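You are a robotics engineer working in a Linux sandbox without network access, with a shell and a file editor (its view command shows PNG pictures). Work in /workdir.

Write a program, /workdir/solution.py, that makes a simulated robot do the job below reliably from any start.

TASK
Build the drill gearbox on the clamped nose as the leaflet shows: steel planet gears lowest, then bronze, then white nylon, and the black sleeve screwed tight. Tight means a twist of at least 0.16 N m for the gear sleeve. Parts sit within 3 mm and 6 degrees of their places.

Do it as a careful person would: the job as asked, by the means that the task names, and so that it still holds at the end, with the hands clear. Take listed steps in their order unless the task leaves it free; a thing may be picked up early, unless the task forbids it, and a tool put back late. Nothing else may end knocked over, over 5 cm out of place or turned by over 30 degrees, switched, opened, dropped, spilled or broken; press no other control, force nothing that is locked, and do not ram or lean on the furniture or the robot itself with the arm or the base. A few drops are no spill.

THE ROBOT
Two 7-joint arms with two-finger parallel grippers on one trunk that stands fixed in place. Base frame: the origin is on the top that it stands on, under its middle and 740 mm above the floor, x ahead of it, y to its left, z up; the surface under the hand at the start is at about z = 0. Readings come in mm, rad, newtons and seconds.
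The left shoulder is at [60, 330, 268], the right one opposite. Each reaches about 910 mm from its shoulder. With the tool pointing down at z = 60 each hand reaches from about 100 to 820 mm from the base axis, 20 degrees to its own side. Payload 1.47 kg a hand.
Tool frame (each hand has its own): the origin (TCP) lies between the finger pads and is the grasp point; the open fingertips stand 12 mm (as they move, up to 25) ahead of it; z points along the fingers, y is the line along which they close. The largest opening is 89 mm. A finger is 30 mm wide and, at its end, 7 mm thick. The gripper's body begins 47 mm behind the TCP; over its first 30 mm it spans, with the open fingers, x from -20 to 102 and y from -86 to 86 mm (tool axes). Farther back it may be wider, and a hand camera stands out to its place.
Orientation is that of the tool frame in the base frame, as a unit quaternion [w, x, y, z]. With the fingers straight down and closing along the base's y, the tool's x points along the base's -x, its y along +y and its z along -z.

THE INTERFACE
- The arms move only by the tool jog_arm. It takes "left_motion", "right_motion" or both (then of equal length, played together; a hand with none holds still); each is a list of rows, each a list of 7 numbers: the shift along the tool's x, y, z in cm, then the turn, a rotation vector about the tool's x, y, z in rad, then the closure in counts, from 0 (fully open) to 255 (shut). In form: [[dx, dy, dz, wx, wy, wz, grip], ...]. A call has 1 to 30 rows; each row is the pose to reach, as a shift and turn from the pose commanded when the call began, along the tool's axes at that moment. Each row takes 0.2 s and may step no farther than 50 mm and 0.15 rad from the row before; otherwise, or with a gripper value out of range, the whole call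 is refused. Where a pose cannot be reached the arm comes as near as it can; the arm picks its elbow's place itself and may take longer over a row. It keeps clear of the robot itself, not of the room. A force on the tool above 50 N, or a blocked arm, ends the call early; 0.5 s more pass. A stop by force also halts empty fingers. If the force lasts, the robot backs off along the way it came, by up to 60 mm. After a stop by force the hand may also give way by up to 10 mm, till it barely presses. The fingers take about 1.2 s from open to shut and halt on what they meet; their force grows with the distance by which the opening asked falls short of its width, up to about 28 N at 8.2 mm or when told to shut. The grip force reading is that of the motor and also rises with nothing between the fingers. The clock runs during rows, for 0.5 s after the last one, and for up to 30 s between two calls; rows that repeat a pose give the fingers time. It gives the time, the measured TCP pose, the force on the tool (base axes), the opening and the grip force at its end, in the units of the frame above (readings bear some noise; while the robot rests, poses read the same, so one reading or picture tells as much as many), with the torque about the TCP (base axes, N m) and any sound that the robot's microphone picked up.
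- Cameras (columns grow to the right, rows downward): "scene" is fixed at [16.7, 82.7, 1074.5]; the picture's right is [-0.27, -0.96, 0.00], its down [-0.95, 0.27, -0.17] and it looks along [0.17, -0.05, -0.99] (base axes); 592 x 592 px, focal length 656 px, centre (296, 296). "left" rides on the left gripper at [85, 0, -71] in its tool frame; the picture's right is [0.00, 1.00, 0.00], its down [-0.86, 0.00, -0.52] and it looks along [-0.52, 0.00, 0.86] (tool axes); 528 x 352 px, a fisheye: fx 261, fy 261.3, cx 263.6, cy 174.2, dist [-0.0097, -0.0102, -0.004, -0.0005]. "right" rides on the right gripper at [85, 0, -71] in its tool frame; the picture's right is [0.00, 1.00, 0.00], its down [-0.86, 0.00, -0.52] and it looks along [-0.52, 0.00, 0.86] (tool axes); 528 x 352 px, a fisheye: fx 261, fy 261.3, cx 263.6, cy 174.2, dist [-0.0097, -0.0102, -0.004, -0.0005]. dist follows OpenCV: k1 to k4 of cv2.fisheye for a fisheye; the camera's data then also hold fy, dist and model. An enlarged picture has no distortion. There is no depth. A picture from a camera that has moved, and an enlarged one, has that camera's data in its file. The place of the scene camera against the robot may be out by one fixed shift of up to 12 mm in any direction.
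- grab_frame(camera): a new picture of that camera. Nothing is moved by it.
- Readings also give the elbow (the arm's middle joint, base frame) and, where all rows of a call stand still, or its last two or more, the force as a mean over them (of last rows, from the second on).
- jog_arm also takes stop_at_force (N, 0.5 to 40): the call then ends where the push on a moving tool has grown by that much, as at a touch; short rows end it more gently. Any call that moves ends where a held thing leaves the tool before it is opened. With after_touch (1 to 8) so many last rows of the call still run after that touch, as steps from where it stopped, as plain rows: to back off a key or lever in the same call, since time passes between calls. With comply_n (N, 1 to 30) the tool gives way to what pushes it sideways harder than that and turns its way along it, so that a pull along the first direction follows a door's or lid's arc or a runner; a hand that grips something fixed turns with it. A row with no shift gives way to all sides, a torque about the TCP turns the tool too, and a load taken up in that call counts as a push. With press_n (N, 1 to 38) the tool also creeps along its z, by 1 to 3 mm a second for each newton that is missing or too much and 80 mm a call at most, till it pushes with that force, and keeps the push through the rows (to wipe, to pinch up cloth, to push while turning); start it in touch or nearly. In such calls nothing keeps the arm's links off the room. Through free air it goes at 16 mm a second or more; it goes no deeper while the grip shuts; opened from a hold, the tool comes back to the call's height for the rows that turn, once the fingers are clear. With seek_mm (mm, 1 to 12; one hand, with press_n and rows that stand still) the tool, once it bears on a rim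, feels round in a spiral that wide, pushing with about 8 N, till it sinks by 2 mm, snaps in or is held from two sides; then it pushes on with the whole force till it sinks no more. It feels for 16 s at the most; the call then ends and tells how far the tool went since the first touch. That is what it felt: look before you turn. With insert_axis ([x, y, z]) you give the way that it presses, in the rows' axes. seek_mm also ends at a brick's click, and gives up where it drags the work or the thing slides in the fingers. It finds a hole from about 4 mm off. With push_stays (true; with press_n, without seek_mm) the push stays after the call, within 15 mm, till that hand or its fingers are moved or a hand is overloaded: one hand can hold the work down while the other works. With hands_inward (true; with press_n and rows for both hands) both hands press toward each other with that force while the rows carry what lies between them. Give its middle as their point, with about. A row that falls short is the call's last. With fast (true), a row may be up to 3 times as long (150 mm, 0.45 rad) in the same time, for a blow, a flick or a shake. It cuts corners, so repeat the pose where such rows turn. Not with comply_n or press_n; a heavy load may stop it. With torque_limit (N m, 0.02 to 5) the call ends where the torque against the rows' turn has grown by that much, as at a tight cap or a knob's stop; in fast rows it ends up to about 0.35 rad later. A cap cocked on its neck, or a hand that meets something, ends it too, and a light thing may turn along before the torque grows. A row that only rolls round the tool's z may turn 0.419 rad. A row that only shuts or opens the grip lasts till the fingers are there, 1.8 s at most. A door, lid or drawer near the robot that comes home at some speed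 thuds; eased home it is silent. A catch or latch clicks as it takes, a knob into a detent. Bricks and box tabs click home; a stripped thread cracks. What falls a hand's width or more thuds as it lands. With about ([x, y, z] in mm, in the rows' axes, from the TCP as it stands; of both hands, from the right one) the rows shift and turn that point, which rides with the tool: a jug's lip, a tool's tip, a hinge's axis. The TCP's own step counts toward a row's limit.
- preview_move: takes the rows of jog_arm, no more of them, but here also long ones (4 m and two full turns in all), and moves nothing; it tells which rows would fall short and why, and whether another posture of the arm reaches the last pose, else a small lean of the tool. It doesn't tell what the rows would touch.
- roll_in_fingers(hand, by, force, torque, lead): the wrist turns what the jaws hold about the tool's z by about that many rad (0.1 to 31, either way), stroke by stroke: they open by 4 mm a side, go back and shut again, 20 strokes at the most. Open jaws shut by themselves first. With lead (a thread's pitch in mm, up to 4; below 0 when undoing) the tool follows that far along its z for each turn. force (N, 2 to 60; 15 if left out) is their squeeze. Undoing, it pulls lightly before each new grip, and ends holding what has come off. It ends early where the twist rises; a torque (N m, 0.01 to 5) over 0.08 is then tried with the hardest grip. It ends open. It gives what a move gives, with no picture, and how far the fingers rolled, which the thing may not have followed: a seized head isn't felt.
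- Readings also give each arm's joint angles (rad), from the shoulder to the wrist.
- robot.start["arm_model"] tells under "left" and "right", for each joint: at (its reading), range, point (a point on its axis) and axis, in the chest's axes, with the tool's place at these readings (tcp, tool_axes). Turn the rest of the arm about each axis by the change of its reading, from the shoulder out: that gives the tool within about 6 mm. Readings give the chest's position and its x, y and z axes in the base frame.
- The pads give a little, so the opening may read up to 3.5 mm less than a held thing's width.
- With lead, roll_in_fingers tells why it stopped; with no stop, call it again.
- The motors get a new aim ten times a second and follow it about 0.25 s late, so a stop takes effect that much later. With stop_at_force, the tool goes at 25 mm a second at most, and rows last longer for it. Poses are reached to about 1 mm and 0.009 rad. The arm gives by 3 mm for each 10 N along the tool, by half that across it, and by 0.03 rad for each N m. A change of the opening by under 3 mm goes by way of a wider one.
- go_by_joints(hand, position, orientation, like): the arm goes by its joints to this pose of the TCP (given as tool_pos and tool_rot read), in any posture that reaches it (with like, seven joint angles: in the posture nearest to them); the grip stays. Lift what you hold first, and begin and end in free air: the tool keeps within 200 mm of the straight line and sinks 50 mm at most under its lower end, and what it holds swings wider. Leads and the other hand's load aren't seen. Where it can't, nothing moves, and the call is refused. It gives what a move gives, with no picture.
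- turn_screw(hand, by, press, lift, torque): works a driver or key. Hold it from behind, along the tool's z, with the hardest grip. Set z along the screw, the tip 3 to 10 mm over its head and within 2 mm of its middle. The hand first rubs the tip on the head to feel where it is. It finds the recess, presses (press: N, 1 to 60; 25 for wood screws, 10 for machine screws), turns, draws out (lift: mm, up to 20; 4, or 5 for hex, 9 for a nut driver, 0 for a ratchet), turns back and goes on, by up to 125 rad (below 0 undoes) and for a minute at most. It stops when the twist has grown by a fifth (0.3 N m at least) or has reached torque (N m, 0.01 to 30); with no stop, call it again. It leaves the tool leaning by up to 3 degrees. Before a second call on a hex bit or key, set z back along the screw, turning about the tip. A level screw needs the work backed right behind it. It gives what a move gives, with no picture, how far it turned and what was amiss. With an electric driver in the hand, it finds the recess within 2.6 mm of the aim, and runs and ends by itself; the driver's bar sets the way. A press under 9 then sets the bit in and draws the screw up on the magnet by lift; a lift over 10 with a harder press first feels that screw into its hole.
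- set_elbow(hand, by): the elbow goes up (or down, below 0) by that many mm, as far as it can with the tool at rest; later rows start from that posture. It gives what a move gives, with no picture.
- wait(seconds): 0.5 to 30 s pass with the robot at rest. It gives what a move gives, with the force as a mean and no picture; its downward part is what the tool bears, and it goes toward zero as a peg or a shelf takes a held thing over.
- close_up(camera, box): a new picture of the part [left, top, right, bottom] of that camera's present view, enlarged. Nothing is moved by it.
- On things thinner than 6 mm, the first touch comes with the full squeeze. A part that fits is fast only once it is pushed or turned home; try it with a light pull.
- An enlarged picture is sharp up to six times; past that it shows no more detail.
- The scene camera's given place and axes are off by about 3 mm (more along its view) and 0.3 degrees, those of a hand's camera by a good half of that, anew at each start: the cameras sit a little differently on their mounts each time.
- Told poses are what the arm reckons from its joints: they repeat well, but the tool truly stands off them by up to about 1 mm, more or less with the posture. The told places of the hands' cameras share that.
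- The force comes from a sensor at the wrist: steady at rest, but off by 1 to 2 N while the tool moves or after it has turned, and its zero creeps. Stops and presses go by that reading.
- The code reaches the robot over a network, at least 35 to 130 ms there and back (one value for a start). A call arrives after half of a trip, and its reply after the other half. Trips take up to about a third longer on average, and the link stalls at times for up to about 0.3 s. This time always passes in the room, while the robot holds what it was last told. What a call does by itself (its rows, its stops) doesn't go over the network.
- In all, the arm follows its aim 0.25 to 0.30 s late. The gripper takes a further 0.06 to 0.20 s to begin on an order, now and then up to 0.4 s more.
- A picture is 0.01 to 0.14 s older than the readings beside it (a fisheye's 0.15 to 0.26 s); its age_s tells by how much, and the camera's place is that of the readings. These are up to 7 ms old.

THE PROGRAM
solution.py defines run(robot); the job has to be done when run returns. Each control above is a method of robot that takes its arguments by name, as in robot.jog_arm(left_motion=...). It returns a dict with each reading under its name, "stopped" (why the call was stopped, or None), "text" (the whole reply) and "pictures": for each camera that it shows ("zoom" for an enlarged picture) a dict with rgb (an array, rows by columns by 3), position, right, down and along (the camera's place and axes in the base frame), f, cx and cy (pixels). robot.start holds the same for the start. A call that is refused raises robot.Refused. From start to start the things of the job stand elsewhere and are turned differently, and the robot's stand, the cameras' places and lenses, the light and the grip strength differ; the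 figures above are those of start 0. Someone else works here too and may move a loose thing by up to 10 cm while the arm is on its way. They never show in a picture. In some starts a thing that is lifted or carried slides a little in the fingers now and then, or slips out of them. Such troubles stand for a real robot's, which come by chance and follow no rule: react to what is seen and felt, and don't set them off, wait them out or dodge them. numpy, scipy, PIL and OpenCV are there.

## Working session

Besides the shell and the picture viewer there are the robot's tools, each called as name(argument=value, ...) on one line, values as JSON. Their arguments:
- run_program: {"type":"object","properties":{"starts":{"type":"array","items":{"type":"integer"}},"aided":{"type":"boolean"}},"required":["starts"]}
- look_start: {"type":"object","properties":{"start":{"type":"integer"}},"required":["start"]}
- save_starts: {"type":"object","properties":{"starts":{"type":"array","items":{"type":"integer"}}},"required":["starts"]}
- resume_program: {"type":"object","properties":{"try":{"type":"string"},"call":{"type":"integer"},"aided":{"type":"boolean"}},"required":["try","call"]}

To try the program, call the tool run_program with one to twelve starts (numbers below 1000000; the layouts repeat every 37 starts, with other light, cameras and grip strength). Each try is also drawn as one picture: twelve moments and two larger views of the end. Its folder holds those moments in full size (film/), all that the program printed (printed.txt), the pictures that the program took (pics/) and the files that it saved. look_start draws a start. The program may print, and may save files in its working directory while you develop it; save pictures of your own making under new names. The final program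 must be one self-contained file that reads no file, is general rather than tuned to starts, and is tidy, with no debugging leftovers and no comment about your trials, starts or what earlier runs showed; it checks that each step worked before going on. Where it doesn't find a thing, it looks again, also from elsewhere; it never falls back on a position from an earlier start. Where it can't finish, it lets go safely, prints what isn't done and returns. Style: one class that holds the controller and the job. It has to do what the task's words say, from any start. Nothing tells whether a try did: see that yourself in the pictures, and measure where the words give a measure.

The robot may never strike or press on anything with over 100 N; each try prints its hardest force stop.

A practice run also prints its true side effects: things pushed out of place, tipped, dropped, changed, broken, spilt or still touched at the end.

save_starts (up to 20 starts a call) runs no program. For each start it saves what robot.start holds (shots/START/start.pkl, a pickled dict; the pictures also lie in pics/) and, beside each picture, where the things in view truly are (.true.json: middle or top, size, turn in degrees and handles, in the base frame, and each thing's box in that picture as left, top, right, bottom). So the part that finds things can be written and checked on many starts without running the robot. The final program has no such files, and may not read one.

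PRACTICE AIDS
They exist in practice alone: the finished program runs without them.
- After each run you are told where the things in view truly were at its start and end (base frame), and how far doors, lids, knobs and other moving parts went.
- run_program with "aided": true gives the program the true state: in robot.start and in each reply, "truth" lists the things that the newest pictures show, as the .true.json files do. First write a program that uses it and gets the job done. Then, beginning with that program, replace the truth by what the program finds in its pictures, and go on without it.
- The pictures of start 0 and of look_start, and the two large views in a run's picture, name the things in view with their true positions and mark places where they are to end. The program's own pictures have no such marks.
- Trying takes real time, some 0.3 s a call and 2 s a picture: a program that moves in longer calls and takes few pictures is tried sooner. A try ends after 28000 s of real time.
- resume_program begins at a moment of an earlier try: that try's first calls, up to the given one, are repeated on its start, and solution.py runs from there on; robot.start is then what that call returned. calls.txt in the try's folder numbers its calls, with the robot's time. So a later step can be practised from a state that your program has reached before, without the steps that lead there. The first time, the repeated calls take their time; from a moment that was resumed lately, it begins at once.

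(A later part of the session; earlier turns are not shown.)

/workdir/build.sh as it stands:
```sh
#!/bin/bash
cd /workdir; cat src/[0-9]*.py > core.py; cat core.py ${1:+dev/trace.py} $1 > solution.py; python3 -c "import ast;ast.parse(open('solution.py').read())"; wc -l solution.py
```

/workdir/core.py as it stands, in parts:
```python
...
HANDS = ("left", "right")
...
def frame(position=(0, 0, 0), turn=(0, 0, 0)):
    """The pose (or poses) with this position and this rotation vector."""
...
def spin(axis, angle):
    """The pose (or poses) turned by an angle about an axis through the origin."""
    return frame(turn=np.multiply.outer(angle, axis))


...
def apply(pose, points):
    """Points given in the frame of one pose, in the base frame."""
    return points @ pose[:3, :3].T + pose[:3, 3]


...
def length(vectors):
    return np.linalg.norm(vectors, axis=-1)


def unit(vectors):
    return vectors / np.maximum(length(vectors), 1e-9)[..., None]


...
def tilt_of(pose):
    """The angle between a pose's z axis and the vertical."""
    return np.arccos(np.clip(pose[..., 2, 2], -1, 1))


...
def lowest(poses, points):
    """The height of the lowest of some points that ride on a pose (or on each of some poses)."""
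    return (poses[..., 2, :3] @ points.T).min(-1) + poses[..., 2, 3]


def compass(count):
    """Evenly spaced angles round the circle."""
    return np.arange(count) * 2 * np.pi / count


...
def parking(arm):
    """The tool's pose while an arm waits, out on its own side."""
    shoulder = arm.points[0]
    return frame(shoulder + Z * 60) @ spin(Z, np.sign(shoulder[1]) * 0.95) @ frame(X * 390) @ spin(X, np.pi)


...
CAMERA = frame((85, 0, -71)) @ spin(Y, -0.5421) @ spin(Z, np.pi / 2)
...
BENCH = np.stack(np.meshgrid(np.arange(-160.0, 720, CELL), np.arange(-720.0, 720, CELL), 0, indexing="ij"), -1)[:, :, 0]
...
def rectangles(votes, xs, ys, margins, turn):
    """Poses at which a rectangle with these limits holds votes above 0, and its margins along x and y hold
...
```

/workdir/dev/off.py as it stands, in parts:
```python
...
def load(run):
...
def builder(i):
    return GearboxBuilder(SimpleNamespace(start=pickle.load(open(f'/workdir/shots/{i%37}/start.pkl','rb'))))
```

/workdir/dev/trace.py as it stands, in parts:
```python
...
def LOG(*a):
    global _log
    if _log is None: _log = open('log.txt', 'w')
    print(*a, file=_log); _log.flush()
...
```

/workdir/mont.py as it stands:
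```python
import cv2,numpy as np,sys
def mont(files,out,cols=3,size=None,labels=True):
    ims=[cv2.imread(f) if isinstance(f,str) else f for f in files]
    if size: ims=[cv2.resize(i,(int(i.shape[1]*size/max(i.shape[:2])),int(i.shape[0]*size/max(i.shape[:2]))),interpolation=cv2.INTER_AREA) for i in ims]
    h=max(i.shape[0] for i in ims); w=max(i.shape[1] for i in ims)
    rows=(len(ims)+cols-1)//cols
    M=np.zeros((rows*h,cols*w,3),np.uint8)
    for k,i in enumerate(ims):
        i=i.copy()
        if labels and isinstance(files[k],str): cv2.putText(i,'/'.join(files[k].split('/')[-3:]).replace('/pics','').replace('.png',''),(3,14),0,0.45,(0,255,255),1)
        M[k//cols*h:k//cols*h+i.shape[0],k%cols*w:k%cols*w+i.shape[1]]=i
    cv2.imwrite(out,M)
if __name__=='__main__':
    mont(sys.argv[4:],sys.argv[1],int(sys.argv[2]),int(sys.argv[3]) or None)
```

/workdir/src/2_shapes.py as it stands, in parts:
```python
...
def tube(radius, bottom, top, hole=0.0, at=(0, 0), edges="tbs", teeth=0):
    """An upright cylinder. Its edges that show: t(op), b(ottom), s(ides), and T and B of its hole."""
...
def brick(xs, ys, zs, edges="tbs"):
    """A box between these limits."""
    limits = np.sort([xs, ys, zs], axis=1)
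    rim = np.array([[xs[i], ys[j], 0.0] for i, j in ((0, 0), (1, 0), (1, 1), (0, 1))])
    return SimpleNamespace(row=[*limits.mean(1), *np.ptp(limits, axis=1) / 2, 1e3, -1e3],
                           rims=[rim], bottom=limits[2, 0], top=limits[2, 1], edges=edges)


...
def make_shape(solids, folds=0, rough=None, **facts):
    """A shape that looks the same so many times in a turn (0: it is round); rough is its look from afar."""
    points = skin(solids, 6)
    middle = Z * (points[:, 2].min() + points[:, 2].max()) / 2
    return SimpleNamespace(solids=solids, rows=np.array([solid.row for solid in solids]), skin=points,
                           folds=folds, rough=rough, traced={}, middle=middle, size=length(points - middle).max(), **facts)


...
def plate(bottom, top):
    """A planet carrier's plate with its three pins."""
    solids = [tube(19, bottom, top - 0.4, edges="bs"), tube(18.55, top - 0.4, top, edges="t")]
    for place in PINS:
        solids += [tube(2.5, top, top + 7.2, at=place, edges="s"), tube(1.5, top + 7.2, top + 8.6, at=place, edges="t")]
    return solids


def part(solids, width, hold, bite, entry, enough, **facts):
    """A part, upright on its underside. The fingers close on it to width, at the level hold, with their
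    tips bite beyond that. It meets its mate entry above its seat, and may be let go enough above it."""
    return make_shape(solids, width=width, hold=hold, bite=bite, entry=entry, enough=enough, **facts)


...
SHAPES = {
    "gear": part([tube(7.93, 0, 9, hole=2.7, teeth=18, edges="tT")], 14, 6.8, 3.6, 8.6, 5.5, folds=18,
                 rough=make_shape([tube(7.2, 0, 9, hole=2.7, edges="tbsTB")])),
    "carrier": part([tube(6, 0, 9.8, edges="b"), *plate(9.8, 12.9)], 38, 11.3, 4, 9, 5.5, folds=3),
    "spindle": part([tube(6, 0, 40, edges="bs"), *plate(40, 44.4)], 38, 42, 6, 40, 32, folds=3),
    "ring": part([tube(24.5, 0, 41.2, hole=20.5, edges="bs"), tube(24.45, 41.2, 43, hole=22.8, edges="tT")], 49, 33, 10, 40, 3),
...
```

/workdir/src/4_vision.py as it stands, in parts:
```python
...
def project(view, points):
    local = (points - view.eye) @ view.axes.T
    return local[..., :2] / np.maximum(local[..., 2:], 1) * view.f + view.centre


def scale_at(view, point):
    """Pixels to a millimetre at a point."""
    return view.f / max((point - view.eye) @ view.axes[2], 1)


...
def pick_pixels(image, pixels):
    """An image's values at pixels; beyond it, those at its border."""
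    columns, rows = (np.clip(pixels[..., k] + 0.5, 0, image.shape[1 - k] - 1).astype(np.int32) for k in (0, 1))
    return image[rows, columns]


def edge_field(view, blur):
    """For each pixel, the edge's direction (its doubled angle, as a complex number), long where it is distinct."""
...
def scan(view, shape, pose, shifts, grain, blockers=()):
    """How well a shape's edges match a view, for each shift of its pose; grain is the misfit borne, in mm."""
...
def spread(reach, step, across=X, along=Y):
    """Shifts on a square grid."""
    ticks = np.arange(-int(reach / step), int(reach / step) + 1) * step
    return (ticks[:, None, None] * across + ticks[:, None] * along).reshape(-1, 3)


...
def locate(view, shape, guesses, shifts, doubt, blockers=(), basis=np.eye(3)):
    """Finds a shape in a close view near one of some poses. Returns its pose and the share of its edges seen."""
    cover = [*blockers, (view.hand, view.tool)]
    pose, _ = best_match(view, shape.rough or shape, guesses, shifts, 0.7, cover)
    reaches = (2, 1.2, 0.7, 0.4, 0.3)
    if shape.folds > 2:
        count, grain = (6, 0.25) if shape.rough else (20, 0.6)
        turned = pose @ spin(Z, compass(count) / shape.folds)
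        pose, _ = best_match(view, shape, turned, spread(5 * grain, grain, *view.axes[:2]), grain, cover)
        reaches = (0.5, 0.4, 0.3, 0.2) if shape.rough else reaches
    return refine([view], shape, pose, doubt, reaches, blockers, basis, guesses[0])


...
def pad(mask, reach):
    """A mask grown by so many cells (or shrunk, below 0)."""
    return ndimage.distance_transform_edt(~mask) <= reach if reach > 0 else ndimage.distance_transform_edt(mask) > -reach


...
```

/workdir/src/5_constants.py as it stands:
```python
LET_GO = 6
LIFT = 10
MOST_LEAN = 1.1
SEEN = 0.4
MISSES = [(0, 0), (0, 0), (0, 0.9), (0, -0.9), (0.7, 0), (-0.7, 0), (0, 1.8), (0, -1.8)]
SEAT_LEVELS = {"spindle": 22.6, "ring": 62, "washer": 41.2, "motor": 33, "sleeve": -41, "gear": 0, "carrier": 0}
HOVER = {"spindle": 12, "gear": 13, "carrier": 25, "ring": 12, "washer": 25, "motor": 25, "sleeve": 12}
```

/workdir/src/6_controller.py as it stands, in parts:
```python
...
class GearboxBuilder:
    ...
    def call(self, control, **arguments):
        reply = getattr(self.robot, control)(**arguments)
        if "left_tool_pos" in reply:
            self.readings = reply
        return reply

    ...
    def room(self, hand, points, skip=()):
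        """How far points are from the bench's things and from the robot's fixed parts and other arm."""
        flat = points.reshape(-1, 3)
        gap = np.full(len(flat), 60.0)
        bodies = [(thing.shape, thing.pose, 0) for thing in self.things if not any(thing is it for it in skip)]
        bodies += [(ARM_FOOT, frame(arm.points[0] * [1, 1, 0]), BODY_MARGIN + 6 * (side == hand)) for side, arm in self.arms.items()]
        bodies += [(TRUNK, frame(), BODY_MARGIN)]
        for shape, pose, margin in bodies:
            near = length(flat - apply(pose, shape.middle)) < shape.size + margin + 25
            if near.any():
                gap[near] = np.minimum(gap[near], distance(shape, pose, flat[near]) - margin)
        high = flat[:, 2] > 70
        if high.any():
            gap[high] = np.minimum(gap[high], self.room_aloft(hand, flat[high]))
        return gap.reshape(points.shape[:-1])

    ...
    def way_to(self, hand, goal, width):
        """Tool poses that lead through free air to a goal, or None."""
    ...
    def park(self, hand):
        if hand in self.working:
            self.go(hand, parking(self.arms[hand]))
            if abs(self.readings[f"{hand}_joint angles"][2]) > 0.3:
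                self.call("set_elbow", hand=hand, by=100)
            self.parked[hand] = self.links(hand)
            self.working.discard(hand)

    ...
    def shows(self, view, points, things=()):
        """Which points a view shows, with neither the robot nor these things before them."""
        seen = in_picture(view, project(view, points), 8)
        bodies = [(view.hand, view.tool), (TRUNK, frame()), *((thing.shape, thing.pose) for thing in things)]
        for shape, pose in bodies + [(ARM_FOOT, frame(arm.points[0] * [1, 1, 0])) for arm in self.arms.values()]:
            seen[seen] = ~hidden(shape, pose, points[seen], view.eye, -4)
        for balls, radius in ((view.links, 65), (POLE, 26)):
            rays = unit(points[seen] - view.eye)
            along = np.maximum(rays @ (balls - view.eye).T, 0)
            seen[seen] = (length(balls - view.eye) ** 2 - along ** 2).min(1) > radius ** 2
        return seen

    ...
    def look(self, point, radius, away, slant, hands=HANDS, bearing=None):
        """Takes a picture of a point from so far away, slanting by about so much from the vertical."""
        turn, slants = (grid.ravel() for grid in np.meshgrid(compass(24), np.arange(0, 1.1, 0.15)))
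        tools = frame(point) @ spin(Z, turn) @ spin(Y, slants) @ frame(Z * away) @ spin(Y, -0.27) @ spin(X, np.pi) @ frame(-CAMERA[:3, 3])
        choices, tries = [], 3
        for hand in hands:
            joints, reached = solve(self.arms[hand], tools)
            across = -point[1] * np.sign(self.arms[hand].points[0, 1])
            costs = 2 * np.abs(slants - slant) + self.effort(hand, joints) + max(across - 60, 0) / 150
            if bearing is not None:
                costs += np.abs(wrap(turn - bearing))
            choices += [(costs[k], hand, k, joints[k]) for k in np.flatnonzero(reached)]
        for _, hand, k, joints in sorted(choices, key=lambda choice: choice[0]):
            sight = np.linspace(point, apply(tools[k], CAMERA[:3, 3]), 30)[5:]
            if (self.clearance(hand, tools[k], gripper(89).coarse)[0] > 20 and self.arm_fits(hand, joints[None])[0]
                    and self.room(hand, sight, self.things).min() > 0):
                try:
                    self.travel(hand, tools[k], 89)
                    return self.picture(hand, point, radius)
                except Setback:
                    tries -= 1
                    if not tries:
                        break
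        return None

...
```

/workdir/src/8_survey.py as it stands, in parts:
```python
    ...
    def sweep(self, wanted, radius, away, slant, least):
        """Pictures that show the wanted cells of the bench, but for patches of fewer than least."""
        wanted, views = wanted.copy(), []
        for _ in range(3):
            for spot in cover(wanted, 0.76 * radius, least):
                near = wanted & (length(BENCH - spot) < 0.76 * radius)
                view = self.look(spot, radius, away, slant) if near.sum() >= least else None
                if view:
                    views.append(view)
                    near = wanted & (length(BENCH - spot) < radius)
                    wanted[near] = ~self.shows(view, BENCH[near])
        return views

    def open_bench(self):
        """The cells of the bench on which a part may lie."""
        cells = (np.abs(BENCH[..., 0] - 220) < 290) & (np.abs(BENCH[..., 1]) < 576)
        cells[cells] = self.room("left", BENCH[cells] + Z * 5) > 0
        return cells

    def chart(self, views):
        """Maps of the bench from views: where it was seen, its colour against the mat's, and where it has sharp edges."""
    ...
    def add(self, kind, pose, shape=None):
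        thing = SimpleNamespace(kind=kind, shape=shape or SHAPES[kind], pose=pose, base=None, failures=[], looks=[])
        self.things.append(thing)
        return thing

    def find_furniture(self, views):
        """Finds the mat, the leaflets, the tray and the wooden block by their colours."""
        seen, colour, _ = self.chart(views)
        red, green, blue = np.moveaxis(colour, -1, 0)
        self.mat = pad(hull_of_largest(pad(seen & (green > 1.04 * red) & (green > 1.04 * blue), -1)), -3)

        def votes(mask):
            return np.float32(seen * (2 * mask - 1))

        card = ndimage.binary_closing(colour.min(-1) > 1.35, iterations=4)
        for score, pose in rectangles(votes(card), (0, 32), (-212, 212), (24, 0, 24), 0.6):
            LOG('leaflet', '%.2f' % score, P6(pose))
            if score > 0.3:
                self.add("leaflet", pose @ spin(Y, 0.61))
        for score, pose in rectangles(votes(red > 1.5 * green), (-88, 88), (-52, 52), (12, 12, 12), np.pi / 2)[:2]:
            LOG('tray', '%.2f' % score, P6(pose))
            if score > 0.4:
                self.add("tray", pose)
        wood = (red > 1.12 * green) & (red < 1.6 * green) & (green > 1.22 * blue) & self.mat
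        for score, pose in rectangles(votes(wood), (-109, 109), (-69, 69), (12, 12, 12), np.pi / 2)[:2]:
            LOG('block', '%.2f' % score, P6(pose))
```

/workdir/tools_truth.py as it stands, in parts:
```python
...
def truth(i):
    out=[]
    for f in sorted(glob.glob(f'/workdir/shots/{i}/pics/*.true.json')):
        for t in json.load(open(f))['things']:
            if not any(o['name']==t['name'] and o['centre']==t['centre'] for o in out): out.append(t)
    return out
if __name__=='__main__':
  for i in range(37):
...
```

View /tmp/m.png

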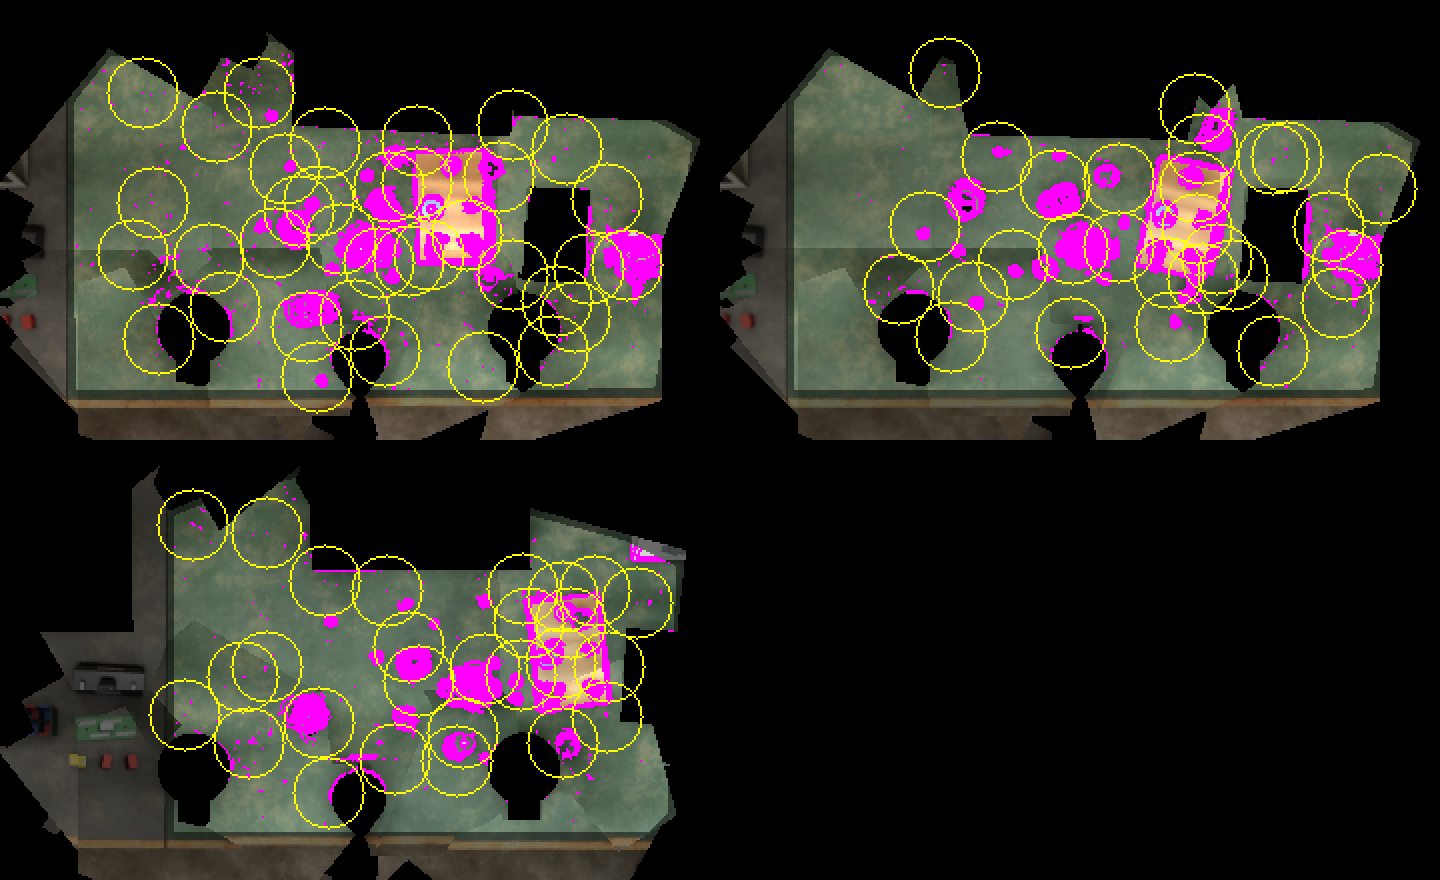

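```bash
cd /workdir && python3 - <<'E'
s=open('src/8_survey.py').read()
a=s.index('        card = ndimage')
s=s[:a]+'''        card = ndimage.binary_closing(colour.min(-1) > 1.35, iterations=4)
        for score, pose in rectangles(votes(card), (0, 32), (-212, 212), (24, 0, 24), 0.6):
            if score > 0.35:
                self.add("leaflet", pose @ spin(Y, 0.61))
        for score, pose in rectangles(votes(red > 1.5 * green), (-88, 88), (-52, 52), (12, 12, 12), np.pi / 2)[:1]:
            if score > 0.42:
                self.add("tray", pose)
                self.mat &= (BENCH[..., 1] - pose[1, 3]) * (BENCH[self.mat, 1].mean() - pose[1, 3]) > 0
        wood = (red > 1.12 * green) & (red < 1.6 * green) & (green > 1.22 * blue) & self.mat
        return rectangles(votes(wood), (-109, 109), (-69, 69), (12, 12, 12), np.pi / 2)[0][1]

    def unexplained(self, views):
        """The cells of the mat where views show something that isn't known."""
        return ndimage.binary_opening(self.chart(views)[2], np.ones((3, 3))) & self.mat & self.open_bench()

'''
s=s.replace('''        cells[cells] = self.room("left", BENCH[cells] + Z * 5) > 0''','''        cells[cells] = self.room("left", BENCH[cells] + Z * 5, self.things) > -6''')
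s=s.replace('wanted[near] = ~self.shows(view, BENCH[near])','wanted[near] = ~self.shows(view, BENCH[near] + Z * 6, self.things)')
s=s.replace('''                view = self.look(spot, radius, away, slant) if''','''                view = self.look(spot + Z * 6, radius, away, slant) if''')
open('src/8_survey.py','w').write(s)
def sub(f,a,b,n=1):
    s=open(f).read(); assert a in s,(f,a); open(f,'w').write(s.replace(a,b,n))
sub('src/2_shapes.py','POLE =','BACK_WALL = make_shape([brick((640, 660), (-900, 900), (0, 900))])\nPOLE =')
sub('src/2_shapes.py','BACK_WALL = make_shape([brick((640, 660), (-900, 900), (0, 900))])\n','FAR_SIDE = 650\n')
sub('src/6_controller.py','gap = np.full(len(flat), 60.0)','gap = np.minimum(FAR_SIDE - flat[:, 0], 60)')
sub('src/6_controller.py','''                    and self.room(hand, sight, self.things).min() > 0):''','''                    and self.room(hand, sight).min() > 0):''')
sub('src/6_controller.py','''sight = np.linspace(point, apply(tools[k], CAMERA[:3, 3]), 30)[5:]''','''sight = point + unit(apply(tools[k], CAMERA[:3, 3]) - point) * np.arange(45, away, 10)[:, None]''')
E
cat > dev/e14.py <<'E'
def run(robot):
    b=GearboxBuilder(robot); b.floor=240
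    for h in sorted(HANDS,key=lambda h:b.way_to(h,parking(b.arms[h]),0) is None): b.park(h)
    t=_time.time()
    views=b.sweep(b.open_bench(),190,400,0,60)
    LOG('COARSE',len(views),_time.time()-t,_spent)
    b.find_furniture(views)
    close=b.sweep(b.unexplained(views),95,430,0.5,6)
    LOG('CLOSE',len(close),_time.time()-t,_spent)
E
./build.sh dev/e14.py
```

```text
1248 solution.py
```

run_program(starts=[17,3,13])

```text
start 17: the program ran to its end; ended at 208 s after 90 calls; force stops 0; side effects: none; picture: runs/029_start17/film.png
truly, at the start (base frame, mm): output spindle middle [400.0, -80.0, 13.0], turned -154.0 degrees; steel planet gear middle [269.0, 187.0, 5.0], turned -154.0 degrees; steel planet gear middle [487.0, 174.0, 5.0], turned -104.0 degrees; steel planet gear middle [366.0, -15.0, 5.0], turned -49.0 degrees; planet carrier middle [379.0, -264.0, 11.0], turned 104.0 degrees; bronze planet gear middle [-46.0, 71.0, 5.0], turned 57.0 degrees; bronze planet gear middle [385.0, 137.0, 5.0], turned -59.0 degrees; bronze planet gear middle [178.0, 55.0, 5.0], turned -86.0 degrees; planet carrier middle [159.0, -256.0, 11.0], turned -157.0 degrees; nylon planet gear middle [264.0, -83.0, 5.0], turned 109.0 degrees; nylon planet gear middle [307.0, 96.0, 7.0], turned 19.0 degrees; nylon planet gear middle [164.0, -68.0, 5.0], turned 35.0 degrees; ring gear middle [258.0, 128.0, 22.0], turned 107.0 degrees; thrust washer middle [301.0, -145.0, 27.0], turned 92.0 degrees; drill motor middle [300.0, -52.0, 22.0], turned -18.0 degrees; gear sleeve middle [97.0, 92.0, 29.0], turned -7.0 degrees
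truly, at the end (base frame, mm): output spindle middle [400.0, -80.0, 13.0], turned -154.0 degrees; steel planet gear middle [269.0, 187.0, 5.0], turned -154.0 degrees; steel planet gear middle [487.0, 174.0, 5.0], turned -104.0 degrees; steel planet gear middle [366.0, -15.0, 5.0], turned -49.0 degrees; planet carrier middle [379.0, -264.0, 11.0], turned 104.0 degrees; bronze planet gear middle [-46.0, 71.0, 5.0], turned 57.0 degrees; bronze planet gear middle [385.0, 137.0, 5.0], turned -59.0 degrees; bronze planet gear middle [178.0, 55.0, 5.0], turned -86.0 degrees; planet carrier middle [159.0, -256.0, 11.0], turned -157.0 degrees; nylon planet gear middle [264.0, -83.0, 5.0], turned 109.0 degrees; nylon planet gear middle [307.0, 96.0, 7.0], turned 19.0 degrees; nylon planet gear middle [164.0, -68.0, 5.0], turned 35.0 degrees; ring gear middle [258.0, 128.0, 22.0], turned 107.0 degrees; thrust washer middle [301.0, -145.0, 27.0], turned 92.0 degrees; drill motor middle [300.0, -52.0, 22.0], turned -18.0 degrees; gear sleeve middle [97.0, 92.0, 29.0], turned -7.0 degrees

start 3: the program ran to its end; ended at 159 s after 73 calls; force stops 0; side effects: none; picture: runs/029_start3/film.png
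truly, at the start (base frame, mm): output spindle middle [406.0, 104.0, 36.0], turned -33.0 degrees; steel planet gear middle [277.0, 119.0, 5.0], turned -65.0 degrees; steel planet gear middle [406.0, 107.0, 5.0], turned -46.0 degrees; steel planet gear middle [14.0, 160.0, 5.0], turned 46.0 degrees; planet carrier middle [127.0, -22.0, 11.0], turned -64.0 degrees; bronze planet gear middle [356.0, 73.0, 5.0], turned 155.0 degrees; bronze planet gear middle [137.0, 239.0, 5.0], turned 174.0 degrees; bronze planet gear middle [195.0, 362.0, 5.0], turned 28.0 degrees; planet carrier middle [102.0, 113.0, 11.0], turned -65.0 degrees; nylon planet gear middle [128.0, 172.0, 5.0], turned -35.0 degrees; nylon planet gear middle [179.0, 183.0, 5.0], turned -41.0 degrees; nylon planet gear middle [341.0, 278.0, 5.0], turned 98.0 degrees; ring gear middle [312.0, 198.0, 22.0], turned 143.0 degrees; thrust washer middle [263.0, -88.0, 27.0], turned 90.0 degrees; drill motor middle [288.0, 17.0, 38.0], turned -80.0 degrees; gear sleeve middle [281.0, 441.0, 29.0], turned 101.0 degrees
truly, at the end (base frame, mm): output spindle middle [406.0, 104.0, 36.0], turned -33.0 degrees; steel planet gear middle [277.0, 119.0, 5.0], turned -65.0 degrees; steel planet gear middle [406.0, 107.0, 5.0], turned -46.0 degrees; steel planet gear middle [14.0, 160.0, 5.0], turned 46.0 degrees; planet carrier middle [127.0, -22.0, 11.0], turned -64.0 degrees; bronze planet gear middle [356.0, 73.0, 5.0], turned 155.0 degrees; bronze planet gear middle [137.0, 239.0, 5.0], turned 174.0 degrees; bronze planet gear middle [195.0, 362.0, 5.0], turned 28.0 degrees; planet carrier middle [102.0, 113.0, 11.0], turned -65.0 degrees; nylon planet gear middle [128.0, 172.0, 5.0], turned -35.0 degrees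; nylon planet gear middle [179.0, 183.0, 5.0], turned -41.0 degrees; nylon planet gear middle [341.0, 278.0, 5.0], turned 98.0 degrees; ring gear middle [312.0, 198.0, 22.0], turned 143.0 degrees; thrust washer middle [263.0, -88.0, 27.0], turned 90.0 degrees; drill motor middle [288.0, 17.0, 38.0], turned -80.0 degrees; gear sleeve middle [281.0, 441.0, 29.0], turned 101.0 degrees

start 13: the program ran to its end; ended at 220 s after 91 calls; force stops 0; side effects: none; picture: runs/029_start13/film.png
truly, at the start (base frame, mm): output spindle middle [210.0, 96.0, 27.0], turned 33.0 degrees; steel planet gear middle [23.0, -141.0, 5.0], turned 39.0 degrees; steel planet gear middle [161.0, -45.0, 5.0], turned -10.0 degrees; steel planet gear middle [284.0, 22.0, 5.0], turned -108.0 degrees; planet carrier middle [106.0, -127.0, 11.0], turned 77.0 degrees; bronze planet gear middle [82.0, -80.0, 5.0], turned 33.0 degrees; bronze planet gear middle [452.0, 140.0, 5.0], turned -105.0 degrees; bronze planet gear middle [44.0, -103.0, 5.0], turned 90.0 degrees; planet carrier middle [409.0, -99.0, 11.0], turned 158.0 degrees; nylon planet gear middle [280.0, 178.0, 5.0], turned 162.0 degrees; nylon planet gear middle [154.0, -10.0, 5.0], turned 139.0 degrees; nylon planet gear middle [323.0, -128.0, 5.0], turned -121.0 degrees; ring gear middle [340.0, 36.0, 22.0], turned -17.0 degrees; thrust washer middle [325.0, -213.0, 27.0], turned 85.0 degrees; drill motor middle [314.0, -377.0, 35.0], turned 19.0 degrees; gear sleeve middle [380.0, 192.0, 29.0], turned 75.0 degrees
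truly, at the end (base frame, mm): output spindle middle [210.0, 96.0, 27.0], turned 33.0 degrees; steel planet gear middle [23.0, -141.0, 5.0], turned 39.0 degrees; steel planet gear middle [161.0, -45.0, 5.0], turned -10.0 degrees; steel planet gear middle [284.0, 22.0, 5.0], turned -108.0 degrees; planet carrier middle [106.0, -127.0, 11.0], turned 77.0 degrees; bronze planet gear middle [82.0, -80.0, 5.0], turned 33.0 degrees; bronze planet gear middle [452.0, 140.0, 5.0], turned -105.0 degrees; planet carrier middle [409.0, -99.0, 11.0], turned 158.0 degrees; nylon planet gear middle [280.0, 178.0, 5.0], turned 162.0 degrees; nylon planet gear middle [154.0, -10.0, 5.0], turned 139.0 degrees; nylon planet gear middle [323.0, -128.0, 5.0], turned -121.0 degrees; ring gear middle [340.0, 36.0, 22.0], turned -17.0 degrees; thrust washer middle [325.0, -213.0, 27.0], turned 85.0 degrees; drill motor middle [314.0, -377.0, 35.0], turned 19.0 degrees; gear sleeve middle [380.0, 192.0, 29.0], turned 75.0 degrees; thumb nut middle [200.0, -646.0, 139.0], turned -90.0 degrees
```

```bash
cd /workdir && grep -h "COARSE\|CLOSE\|out of" runs/029_*/log.txt | cut -c1-250; grep -c set_ runs/029_*/log.txt; grep set_ runs/029_start17/log.txt | cut -c1-260 | head -3; python3 mont.py /tmp/m.png 6 266 $(ls runs/029_start17/pics/*zoom.png | tail -n +12)
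```

```text
  #3 set_ l n0 0.4s [286.9 647.5 327.7|tilt 0.1 yaw 54] F [2.3, -2.1, -1.0] Tz -0.01 w 88.7 0.1 q3 -0.36 ['left hand out of reach, approached as far as the arm can: row 1']
  #6 set_ r n0 0.5s [286.8 -647.4 328.2|tilt 0.1 yaw -55] F [1.3, -0.6, -0.9] Tz 0.07 w 88.7 0.1 q3 -0.18 ['right hand out of reach, approached as far as the arm can: row 1']
  #18 set_ r n0 0.5s [287.0 -647.5 328.3|tilt 0.0 yaw -54] F [1.4, -0.4, -1.4] Tz 0.06 w 88.7 0.0 q3 -0.19 ['right hand out of reach, approached as far as the arm can: row 1']
COARSE 16 53.13516855239868 {'jog_arm': 46.88827037811279, 'set_elbow': 1.3963873386383057, 'close_up': 11.485444068908691}
  #51 set_ l n0 0.6s [286.8 647.1 327.9|tilt 0.1 yaw 54] F [2.1, -2.2, -1.3] Tz 0.0 w 88.7 0.0 q3 -0.55 ['left hand out of reach, approached as far as the arm can: row 1']
  #82 set_ l n0 0.5s [287.1 646.8 327.7|tilt 0.2 yaw 54] F [2.1, -2.5, -1.2] Tz 0.0 w 88.7 0.0 q3 -0.33 ['left hand out of reach, approached as far as the arm can: row 1']
  #86 set_ r n0 0.6s [287.0 -647.5 328.2|tilt 0.3 yaw -55] F [1.3, -0.6, -0.8] Tz 0.06 w 88.7 0.1 q3 -0.32 ['right hand out of reach, approached as far as the arm can: row 1']
CLOSE 16 118.99633026123047 {'jog_arm': 88.55807185173035, 'set_elbow': 3.091017484664917, 'close_up': 22.70222520828247}
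  #3 set_ l n0 0.5s [287.3 646.6 327.6|tilt 0.2 yaw 54] F [-1.6, 2.7, -0.1] Tz 0.2 w 88.9 0.1 q3 -0.50 ['left hand out of reach, approached as far as the arm can: row 1']
  #6 set_ r n0 0.5s [287.0 -647.7 328.0|tilt 0.1 yaw -54] F [2.4, 1.7, -1.7] Tz 0.03 w 88.9 0.0 q3 -0.21 ['right hand out of reach, approached as far as the arm can: row 1']
  #18 set_ r n0 0.5s [286.7 -647.0 328.0|tilt 0.2 yaw -54] F [2.3, 2.1, -1.5] Tz 0.03 w 88.9 0.1 q3 -0.18 ['right hand out of reach, approached as far as the arm can: row 1']
COARSE 15 50.41970658302307 {'jog_arm': 44.54346060752869, 'set_elbow': 1.4923253059387207, 'close_up': 11.182194948196411}
  #49 set_ l n0 0.6s [286.8 646.8 328.1|tilt 0.1 yaw 54] F [-1.7, 2.2, -0.3] Tz 0.19 w 88.9 0.0 q3 -0.40 ['left hand out of reach, approached as far as the arm can: row 1']
  #81 set_ l n0 0.9s [286.9 646.8 328.5|tilt 0.2 yaw 54] F [-1.4, 2.3, -0.5] Tz 0.19 w 88.9 0.0 q3 -0.51 ['left hand out of reach, approached as far as the arm can: row 1']
CLOSE 18 108.06650638580322 {'jog_arm': 82.07996439933777, 'set_elbow': 2.9499456882476807, 'close_up': 24.223207712173462}
  #4 set_ r n0 0.5s [286.7 -647.2 328.7|tilt 0.1 yaw -54] F [-0.4, 0.0, 0.2] Tz 0.0 w 88.8 0.1 q3 -0.34 ['right hand out of reach, approached as far as the arm can: row 1']
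  #15 set_ r n0 0.7s [287.2 -647.4 327.8|tilt 0.3 yaw -54] F [-0.2, 0.0, 0.1] Tz 0.0 w 88.8 0.1 q3 -0.34 ['right hand out of reach, approached as far as the arm can: row 1']
COARSE 15 48.20844841003418 {'jog_arm': 40.22708201408386, 'set_elbow': 1.156170129776001, 'close_up': 11.520506620407104}
CLOSE 15 87.11948108673096 {'jog_arm': 63.186492681503296, 'set_elbow': 1.156170129776001, 'close_up': 22.24356985092163}
runs/029_start13/log.txt:8
runs/029_start17/log.txt:7
runs/029_start3/log.txt:4
  #3 set_ l n0 0.5s [287.3 646.6 327.6|tilt 0.2 yaw 54] F [-1.6, 2.7, -0.1] Tz 0.2 w 88.9 0.1 q3 -0.50 ['left hand out of reach, approached as far as the arm can: row 1']
  #6 set_ r n0 0.5s [287.0 -647.7 328.0|tilt 0.1 yaw -54] F [2.4, 1.7, -1.7] Tz 0.03 w 88.9 0.0 q3 -0.21 ['right hand out of reach, approached as far as the arm can: row 1']
  #18 set_ r n0 0.5s [286.7 -647.0 328.0|tilt 0.2 yaw -54] F [2.3, 2.1, -1.5] Tz 0.03 w 88.9 0.1 q3 -0.18 ['right hand out of reach, approached as far as the arm can: row 1']
```

View /tmp/m.png

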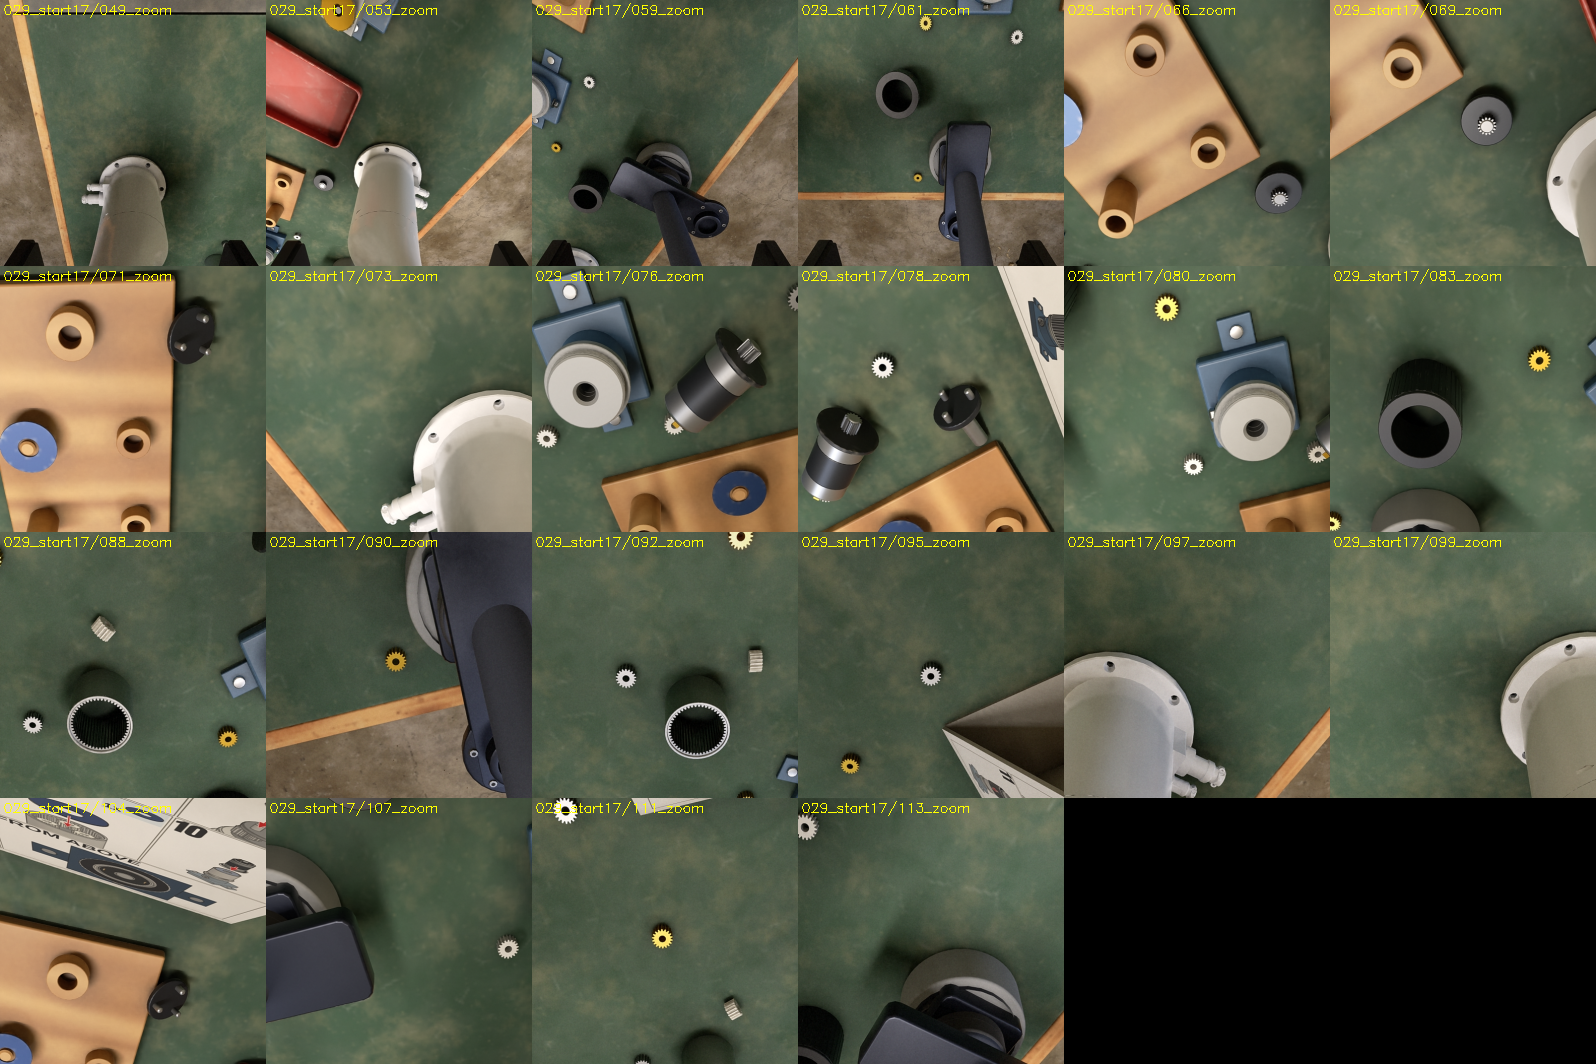

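```bash
cd /workdir && python3 - <<'E'
def sub(f,a,b,n=1):
    s=open(f).read(); assert a in s,(f,a); open(f,'w').write(s.replace(a,b,n))
sub('src/6_controller.py','''            if abs(self.readings[f"{hand}_joint angles"][2]) > 0.3:
                self.call("set_elbow", hand=hand, by=100)
''','')
sub('src/6_controller.py','points[seen], view.eye, -4)','points[seen], view.eye, -7)')
sub('src/2_shapes.py','''    "carrier": part([tube(6, 0, 9.8, edges="b"), *plate(9.8, 12.9)], 38, 11.3, 4, 9, 5.5, folds=3),
    "spindle": part([tube(6, 0, 40, edges="bs"), *plate(40, 44.4)], 38, 42, 6, 40, 32, folds=3),''',
'''    "carrier": part([tube(6, 0, 9.8, edges="b"), *plate(9.8, 12.9)], 38, 11.3, 4, 9, 5.5, folds=3,
                    rough=make_shape([tube(6, 0, 9.8, edges="b"), tube(18.8, 9.8, 12.9)])),
    "spindle": part([tube(6, 0, 40, edges="bs"), *plate(40, 44.4)], 38, 42, 6, 40, 32, folds=3,
                    rough=make_shape([tube(6, 0, 40, edges="bs"), tube(18.8, 40, 44.4)])),''')
sub('src/4_vision.py','''        count, grain = (6, 0.25) if shape.rough else (20, 0.6)
''','''        toothed = shape.folds > 3
        count, grain = (6, 0.25) if toothed else (20, 0.6)
''')
sub('src/4_vision.py','if shape.rough else reaches','if toothed else reaches')
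E
cat >> src/4_vision.py <<'E'
@lru_cache(maxsize=None)
def rests(kind):
    """The ways in which a kind of thing may rest on the bench, with its middle over the origin."""
    shape, ways = SHAPES[kind], []
    for tilt, count in RESTS.get(kind, [(0, 1)]):
        poses = spin(Z, compass(count)) @ spin(Y, tilt) @ frame(-shape.middle)
        ways.append(frame(-Z * lowest(poses[0], shape.skin)) @ poses)
    return ways


def along_rays(view, points, level):
    """The points at a level that a view shows in line with these."""
    rays = points - view.eye
    return view.eye + rays * ((level - view.eye[2]) / rays[..., 2])[..., None]


E
cat >> src/5_constants.py <<'E'
RESTS = {"gear": [(0, 1), (np.pi / 2, 15)], "carrier": [(0, 1), (0.3, 8), (0.56, 16), (np.pi, 1)], "spindle": [(0, 1), (1.26, 36)],
         "motor": [(0, 1), (1.67, 36), (1.35, 36), (1, 36)]}
E
cat > dev/det.py <<'E'
from off import *
from tools_truth import truth
KIND = {'output spindle': 'spindle', 'planet carrier': 'carrier', 'ring gear': 'ring', 'thrust washer': 'washer', 'drill motor': 'motor', 'gear sleeve': 'sleeve'}
def views_of(run):
    V=list(load(run).values())
    return [v for v in V if v.f<1000],[v for v in V if v.f>=1000]
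def patches(b,view):
    middle=along_rays(view,view.eye+np.append((264-view.centre)/view.f,1)@view.axes,15)
    step=2.0
    grid=(middle+spread(170,step)); n=int(len(grid)**.5); grid=grid.reshape(n,n,3)
    px=project(view,grid); scale=scale_at(view,middle)
    edges=np.abs(edge_field(view,0.8*scale))>0.6
    busy=(pick_pixels(cv2.blur(np.float32(edges),(round(4*scale),)*2),px)>0.25)
    busy=pad(pad(busy,7),-7)
    busy[busy]=b.shows(view,grid[busy],[t for t in b.things if t.kind in('leaflet','tray')])
    busy=ndimage.binary_opening(busy,np.ones((3,3)))
    labels,count=ndimage.label(busy)
    return [grid[labels==k+1] for k in range(count)]
if __name__=='__main__':
  run=sys.argv[1]; i=int(run.split('start')[1]); b=builder(i); coarse,close=views_of(run)
  b.find_furniture(coarse); T=truth(i%37)
  for v in close:
    t0=time.time(); ps=patches(b,v); out=[]
    for pts in ps:
        for kind in ('nose','motor','sleeve','ring','washer','spindle','carrier','gear'):
            shape=SHAPES[kind]
            if len(pts)*4<shape.size**2*0.6: continue
            for poses in rests(kind):
                if kind=='washer': poses=frame(Z*26)@poses
                h=apply(poses[0],shape.middle)[2]; P=along_rays(v,pts,h)*[1,1,0]; c=P.mean(0)
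                sc=np.array([scan(v,shape.rough or shape,frame(c)@p,P-c,1.0) for p in poses])
                w,k=np.unravel_index(sc.argmax(),sc.shape)
                if sc.max()>0.25:
                    g=frame(P[k])@poses[w]
                    pose,sup=locate(v,shape,[g],spread(1.5,.7),[3,3,3,.06,.06,.3])
                    m=apply(pose,shape.middle); tr=[t for t in T if KIND.get(t['name'],'gear')==kind and length(m-t['centre'])<9]
                    out.append('%s%s t%d %.2f/%.2f'%('*' if tr else '',kind,np.degrees(tilt_of(pose)),sc.max(),sup)+(' (t%d %s)'%(tr[0]['tilt'],np.round(m-tr[0]['centre']).astype(int)) if tr else '')) if sup>0.4 or tr else 0
    print(v.n,'%.1fs'%(time.time()-t0),[len(p) for p in ps],'; '.join(out))
E
./build.sh; cd dev; python3 det.py 029_start17
```

```text
1184 solution.py
51 2.8s [1733, 834, 105] motor t81 0.35/0.53; spindle t73 0.43/0.41; carrier t1 0.71/0.47; *carrier t5 0.75/0.60 (t180 [ 4 -2 -1]); *carrier t28 0.69/0.55 (t180 [ 8 -3  2]); *carrier t178 0.69/0.83 (t180 [ 1 -1 -4]); gear t91 0.36/0.80
53 1.3s [1230, 117] motor t79 0.40/0.51; washer t6 0.47/0.46; spindle t7 0.74/0.54; *carrier t0 0.81/0.66 (t180 [ 3 -2 -3]); *carrier t7 0.84/0.51 (t180 [ 3 -2 -2]); *carrier t28 0.80/0.75 (t180 [ 3 -2 -5]); *carrier t178 0.77/0.85 (t180 [ 0  0 -8]); gear t93 0.44/0.59
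55 3.0s [2205, 1256] motor t93 0.42/0.48; carrier t3 0.66/0.44; carrier t18 0.70/0.56; carrier t33 0.69/0.56; carrier t172 0.62/0.53; gear t90 0.63/0.58; *washer t0 0.84/0.89 (t0 [ 3 -1 -3]); carrier t8 0.62/0.56; carrier t16 0.66/0.55; carrier t29 0.69/0.55
57 0.6s [594] 
59 3.8s [5335, 18] nose t0 0.88/0.98; *motor t95 0.62/0.90 (t96 [ 1 -2 -6]); sleeve t1 0.51/0.44; ring t1 0.55/0.46; *washer t0 0.94/0.99 (t0 [ 2 -1 -3]); spindle t74 0.47/0.43; carrier t2 0.65/0.42; carrier t14 0.71/0.43; carrier t178 0.60/0.47; gear t97 0.62/0.98; *gear t91 0.27/0.31 (t0 [-3  1  2])
61 2.6s [3537] *motor t95 0.65/0.97 (t96 [-1 -2 -6]); motor t79 0.35/0.50; motor t61 0.35/0.55; washer t1 0.69/0.47; *spindle t71 0.68/0.91 (t72 [ 2  1 -1]); carrier t34 0.63/0.45; carrier t176 0.58/0.41; *gear t0 0.72/0.93 (t0 [ 2  0 -2]); gear t92 0.58/0.55
63 2.5s [35, 81, 3168] gear t89 0.28/0.52; nose t0 0.85/0.98; motor t95 0.34/0.43; sleeve t0 0.54/0.48; ring t2 0.51/0.49; *gear t0 0.77/0.93 (t0 [ 2  0 -1])
65 1.8s [52, 2008, 236] *gear t0 0.39/0.37 (t0 [2 4 0]); *gear t91 0.40/0.13 (t0 [7 5 3]); nose t3 0.58/0.56; motor t1 0.37/0.40; *sleeve t0 0.83/0.98 (t0 [ 1  1 -3]); washer t0 0.76/0.79; carrier t22 0.65/0.48; carrier t29 0.72/0.63; gear t92 0.62/0.57; *gear t0 0.78/0.91 (t0 [ 2  1 -1]); *gear t90 0.50/0.31 (t0 [3 2 2])
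69 2.1s [121, 549, 1418, 12] *gear t0 0.79/0.87 (t0 [ 3  1 -1]); *gear t91 0.57/0.30 (t0 [5 1 3]); motor t0 0.51/0.52; motor t57 0.45/0.40; *ring t0 0.70/0.88 (t0 [ 2  1 -2]); washer t1 0.74/0.53; spindle t7 0.75/0.48; spindle t71 0.48/0.45; carrier t0 0.62/0.54; carrier t17 0.78/0.47; carrier t31 0.81/0.44; carrier t177 0.52/0.52; *gear t0 0.76/0.89 (t0 [ 3  1 -1]); *gear t90 0.54/0.64 (t90 [3 1 0])
71 1.5s [47, 1731] gear t89 0.26/0.46; motor t60 0.30/0.52; *gear t0 0.77/0.88 (t0 [ 2  0 -1]); *gear t91 0.52/0.29 (t0 [4 0 2])
73 1.8s [278, 1398, 30] nose t0 0.36/0.53; motor t0 0.54/0.47; motor t56 0.46/0.40; sleeve t1 0.46/0.41; *ring t0 0.76/0.92 (t0 [ 1  2 -2]); washer t1 0.72/0.58; spindle t1 0.71/0.45; spindle t70 0.51/0.57; carrier t1 0.63/0.51; carrier t18 0.81/0.48; carrier t30 0.85/0.52; carrier t177 0.52/0.48; *gear t0 0.76/0.91 (t0 [ 2  2 -2]); *gear t85 0.72/0.95 (t90 [3 2 0]); *gear t0 0.37/0.54 (t0 [ 1  1 -2]); *gear t91 0.35/0.23 (t0 [-1  2  2])
75 0.4s [134, 113, 21, 32, 18] *gear t0 0.76/0.89 (t0 [ 1  3 -1]); *gear t90 0.53/0.08 (t0 [-2 -2  3]); *gear t0 0.75/0.89 (t0 [ 1  2 -2]); *gear t90 0.47/0.22 (t0 [2 3 3])
77 0.4s [481] 
79 0.0s [9] 
83 2.2s [323, 1810, 15] carrier t2 0.47/0.42; carrier t20 0.59/0.42; carrier t35 0.60/0.46; motor t64 0.36/0.55; carrier t4 0.68/0.46; carrier t22 0.75/0.61; *carrier t30 0.68/0.86 (t32 [4 0 1]); carrier t176 0.67/0.55
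85 0.4s [69, 127] gear t92 0.35/0.73; *gear t0 0.77/0.89 (t0 [ 1  1 -1]); *gear t88 0.48/0.34 (t0 [1 1 3])
88 1.0s [549, 113, 60] carrier t16 0.45/0.44; carrier t32 0.49/0.49; *gear t1 0.49/0.36 (t90 [ 6  1 -3]); *gear t90 0.59/0.57 (t90 [2 1 1]); *gear t0 0.71/0.88 (t0 [ 2  1 -2]); *gear t88 0.50/0.34 (t0 [6 3 2]); *gear t0 0.71/0.83 (t0 [ 1  1 -2]); *gear t88 0.44/0.27 (t0 [ 1 -2  2])
90 1.3s [102, 371, 361, 55] carrier t31 0.43/0.43; gear t92 0.39/0.84; *sleeve t0 0.27/0.27 (t0 [ 3 -1  0]); spindle t76 0.49/0.44; gear t90 0.55/0.98; *gear t0 0.61/0.65 (t0 [ 1 -1 -1]); *gear t86 0.40/0.40 (t0 [-2 -2  2])
```

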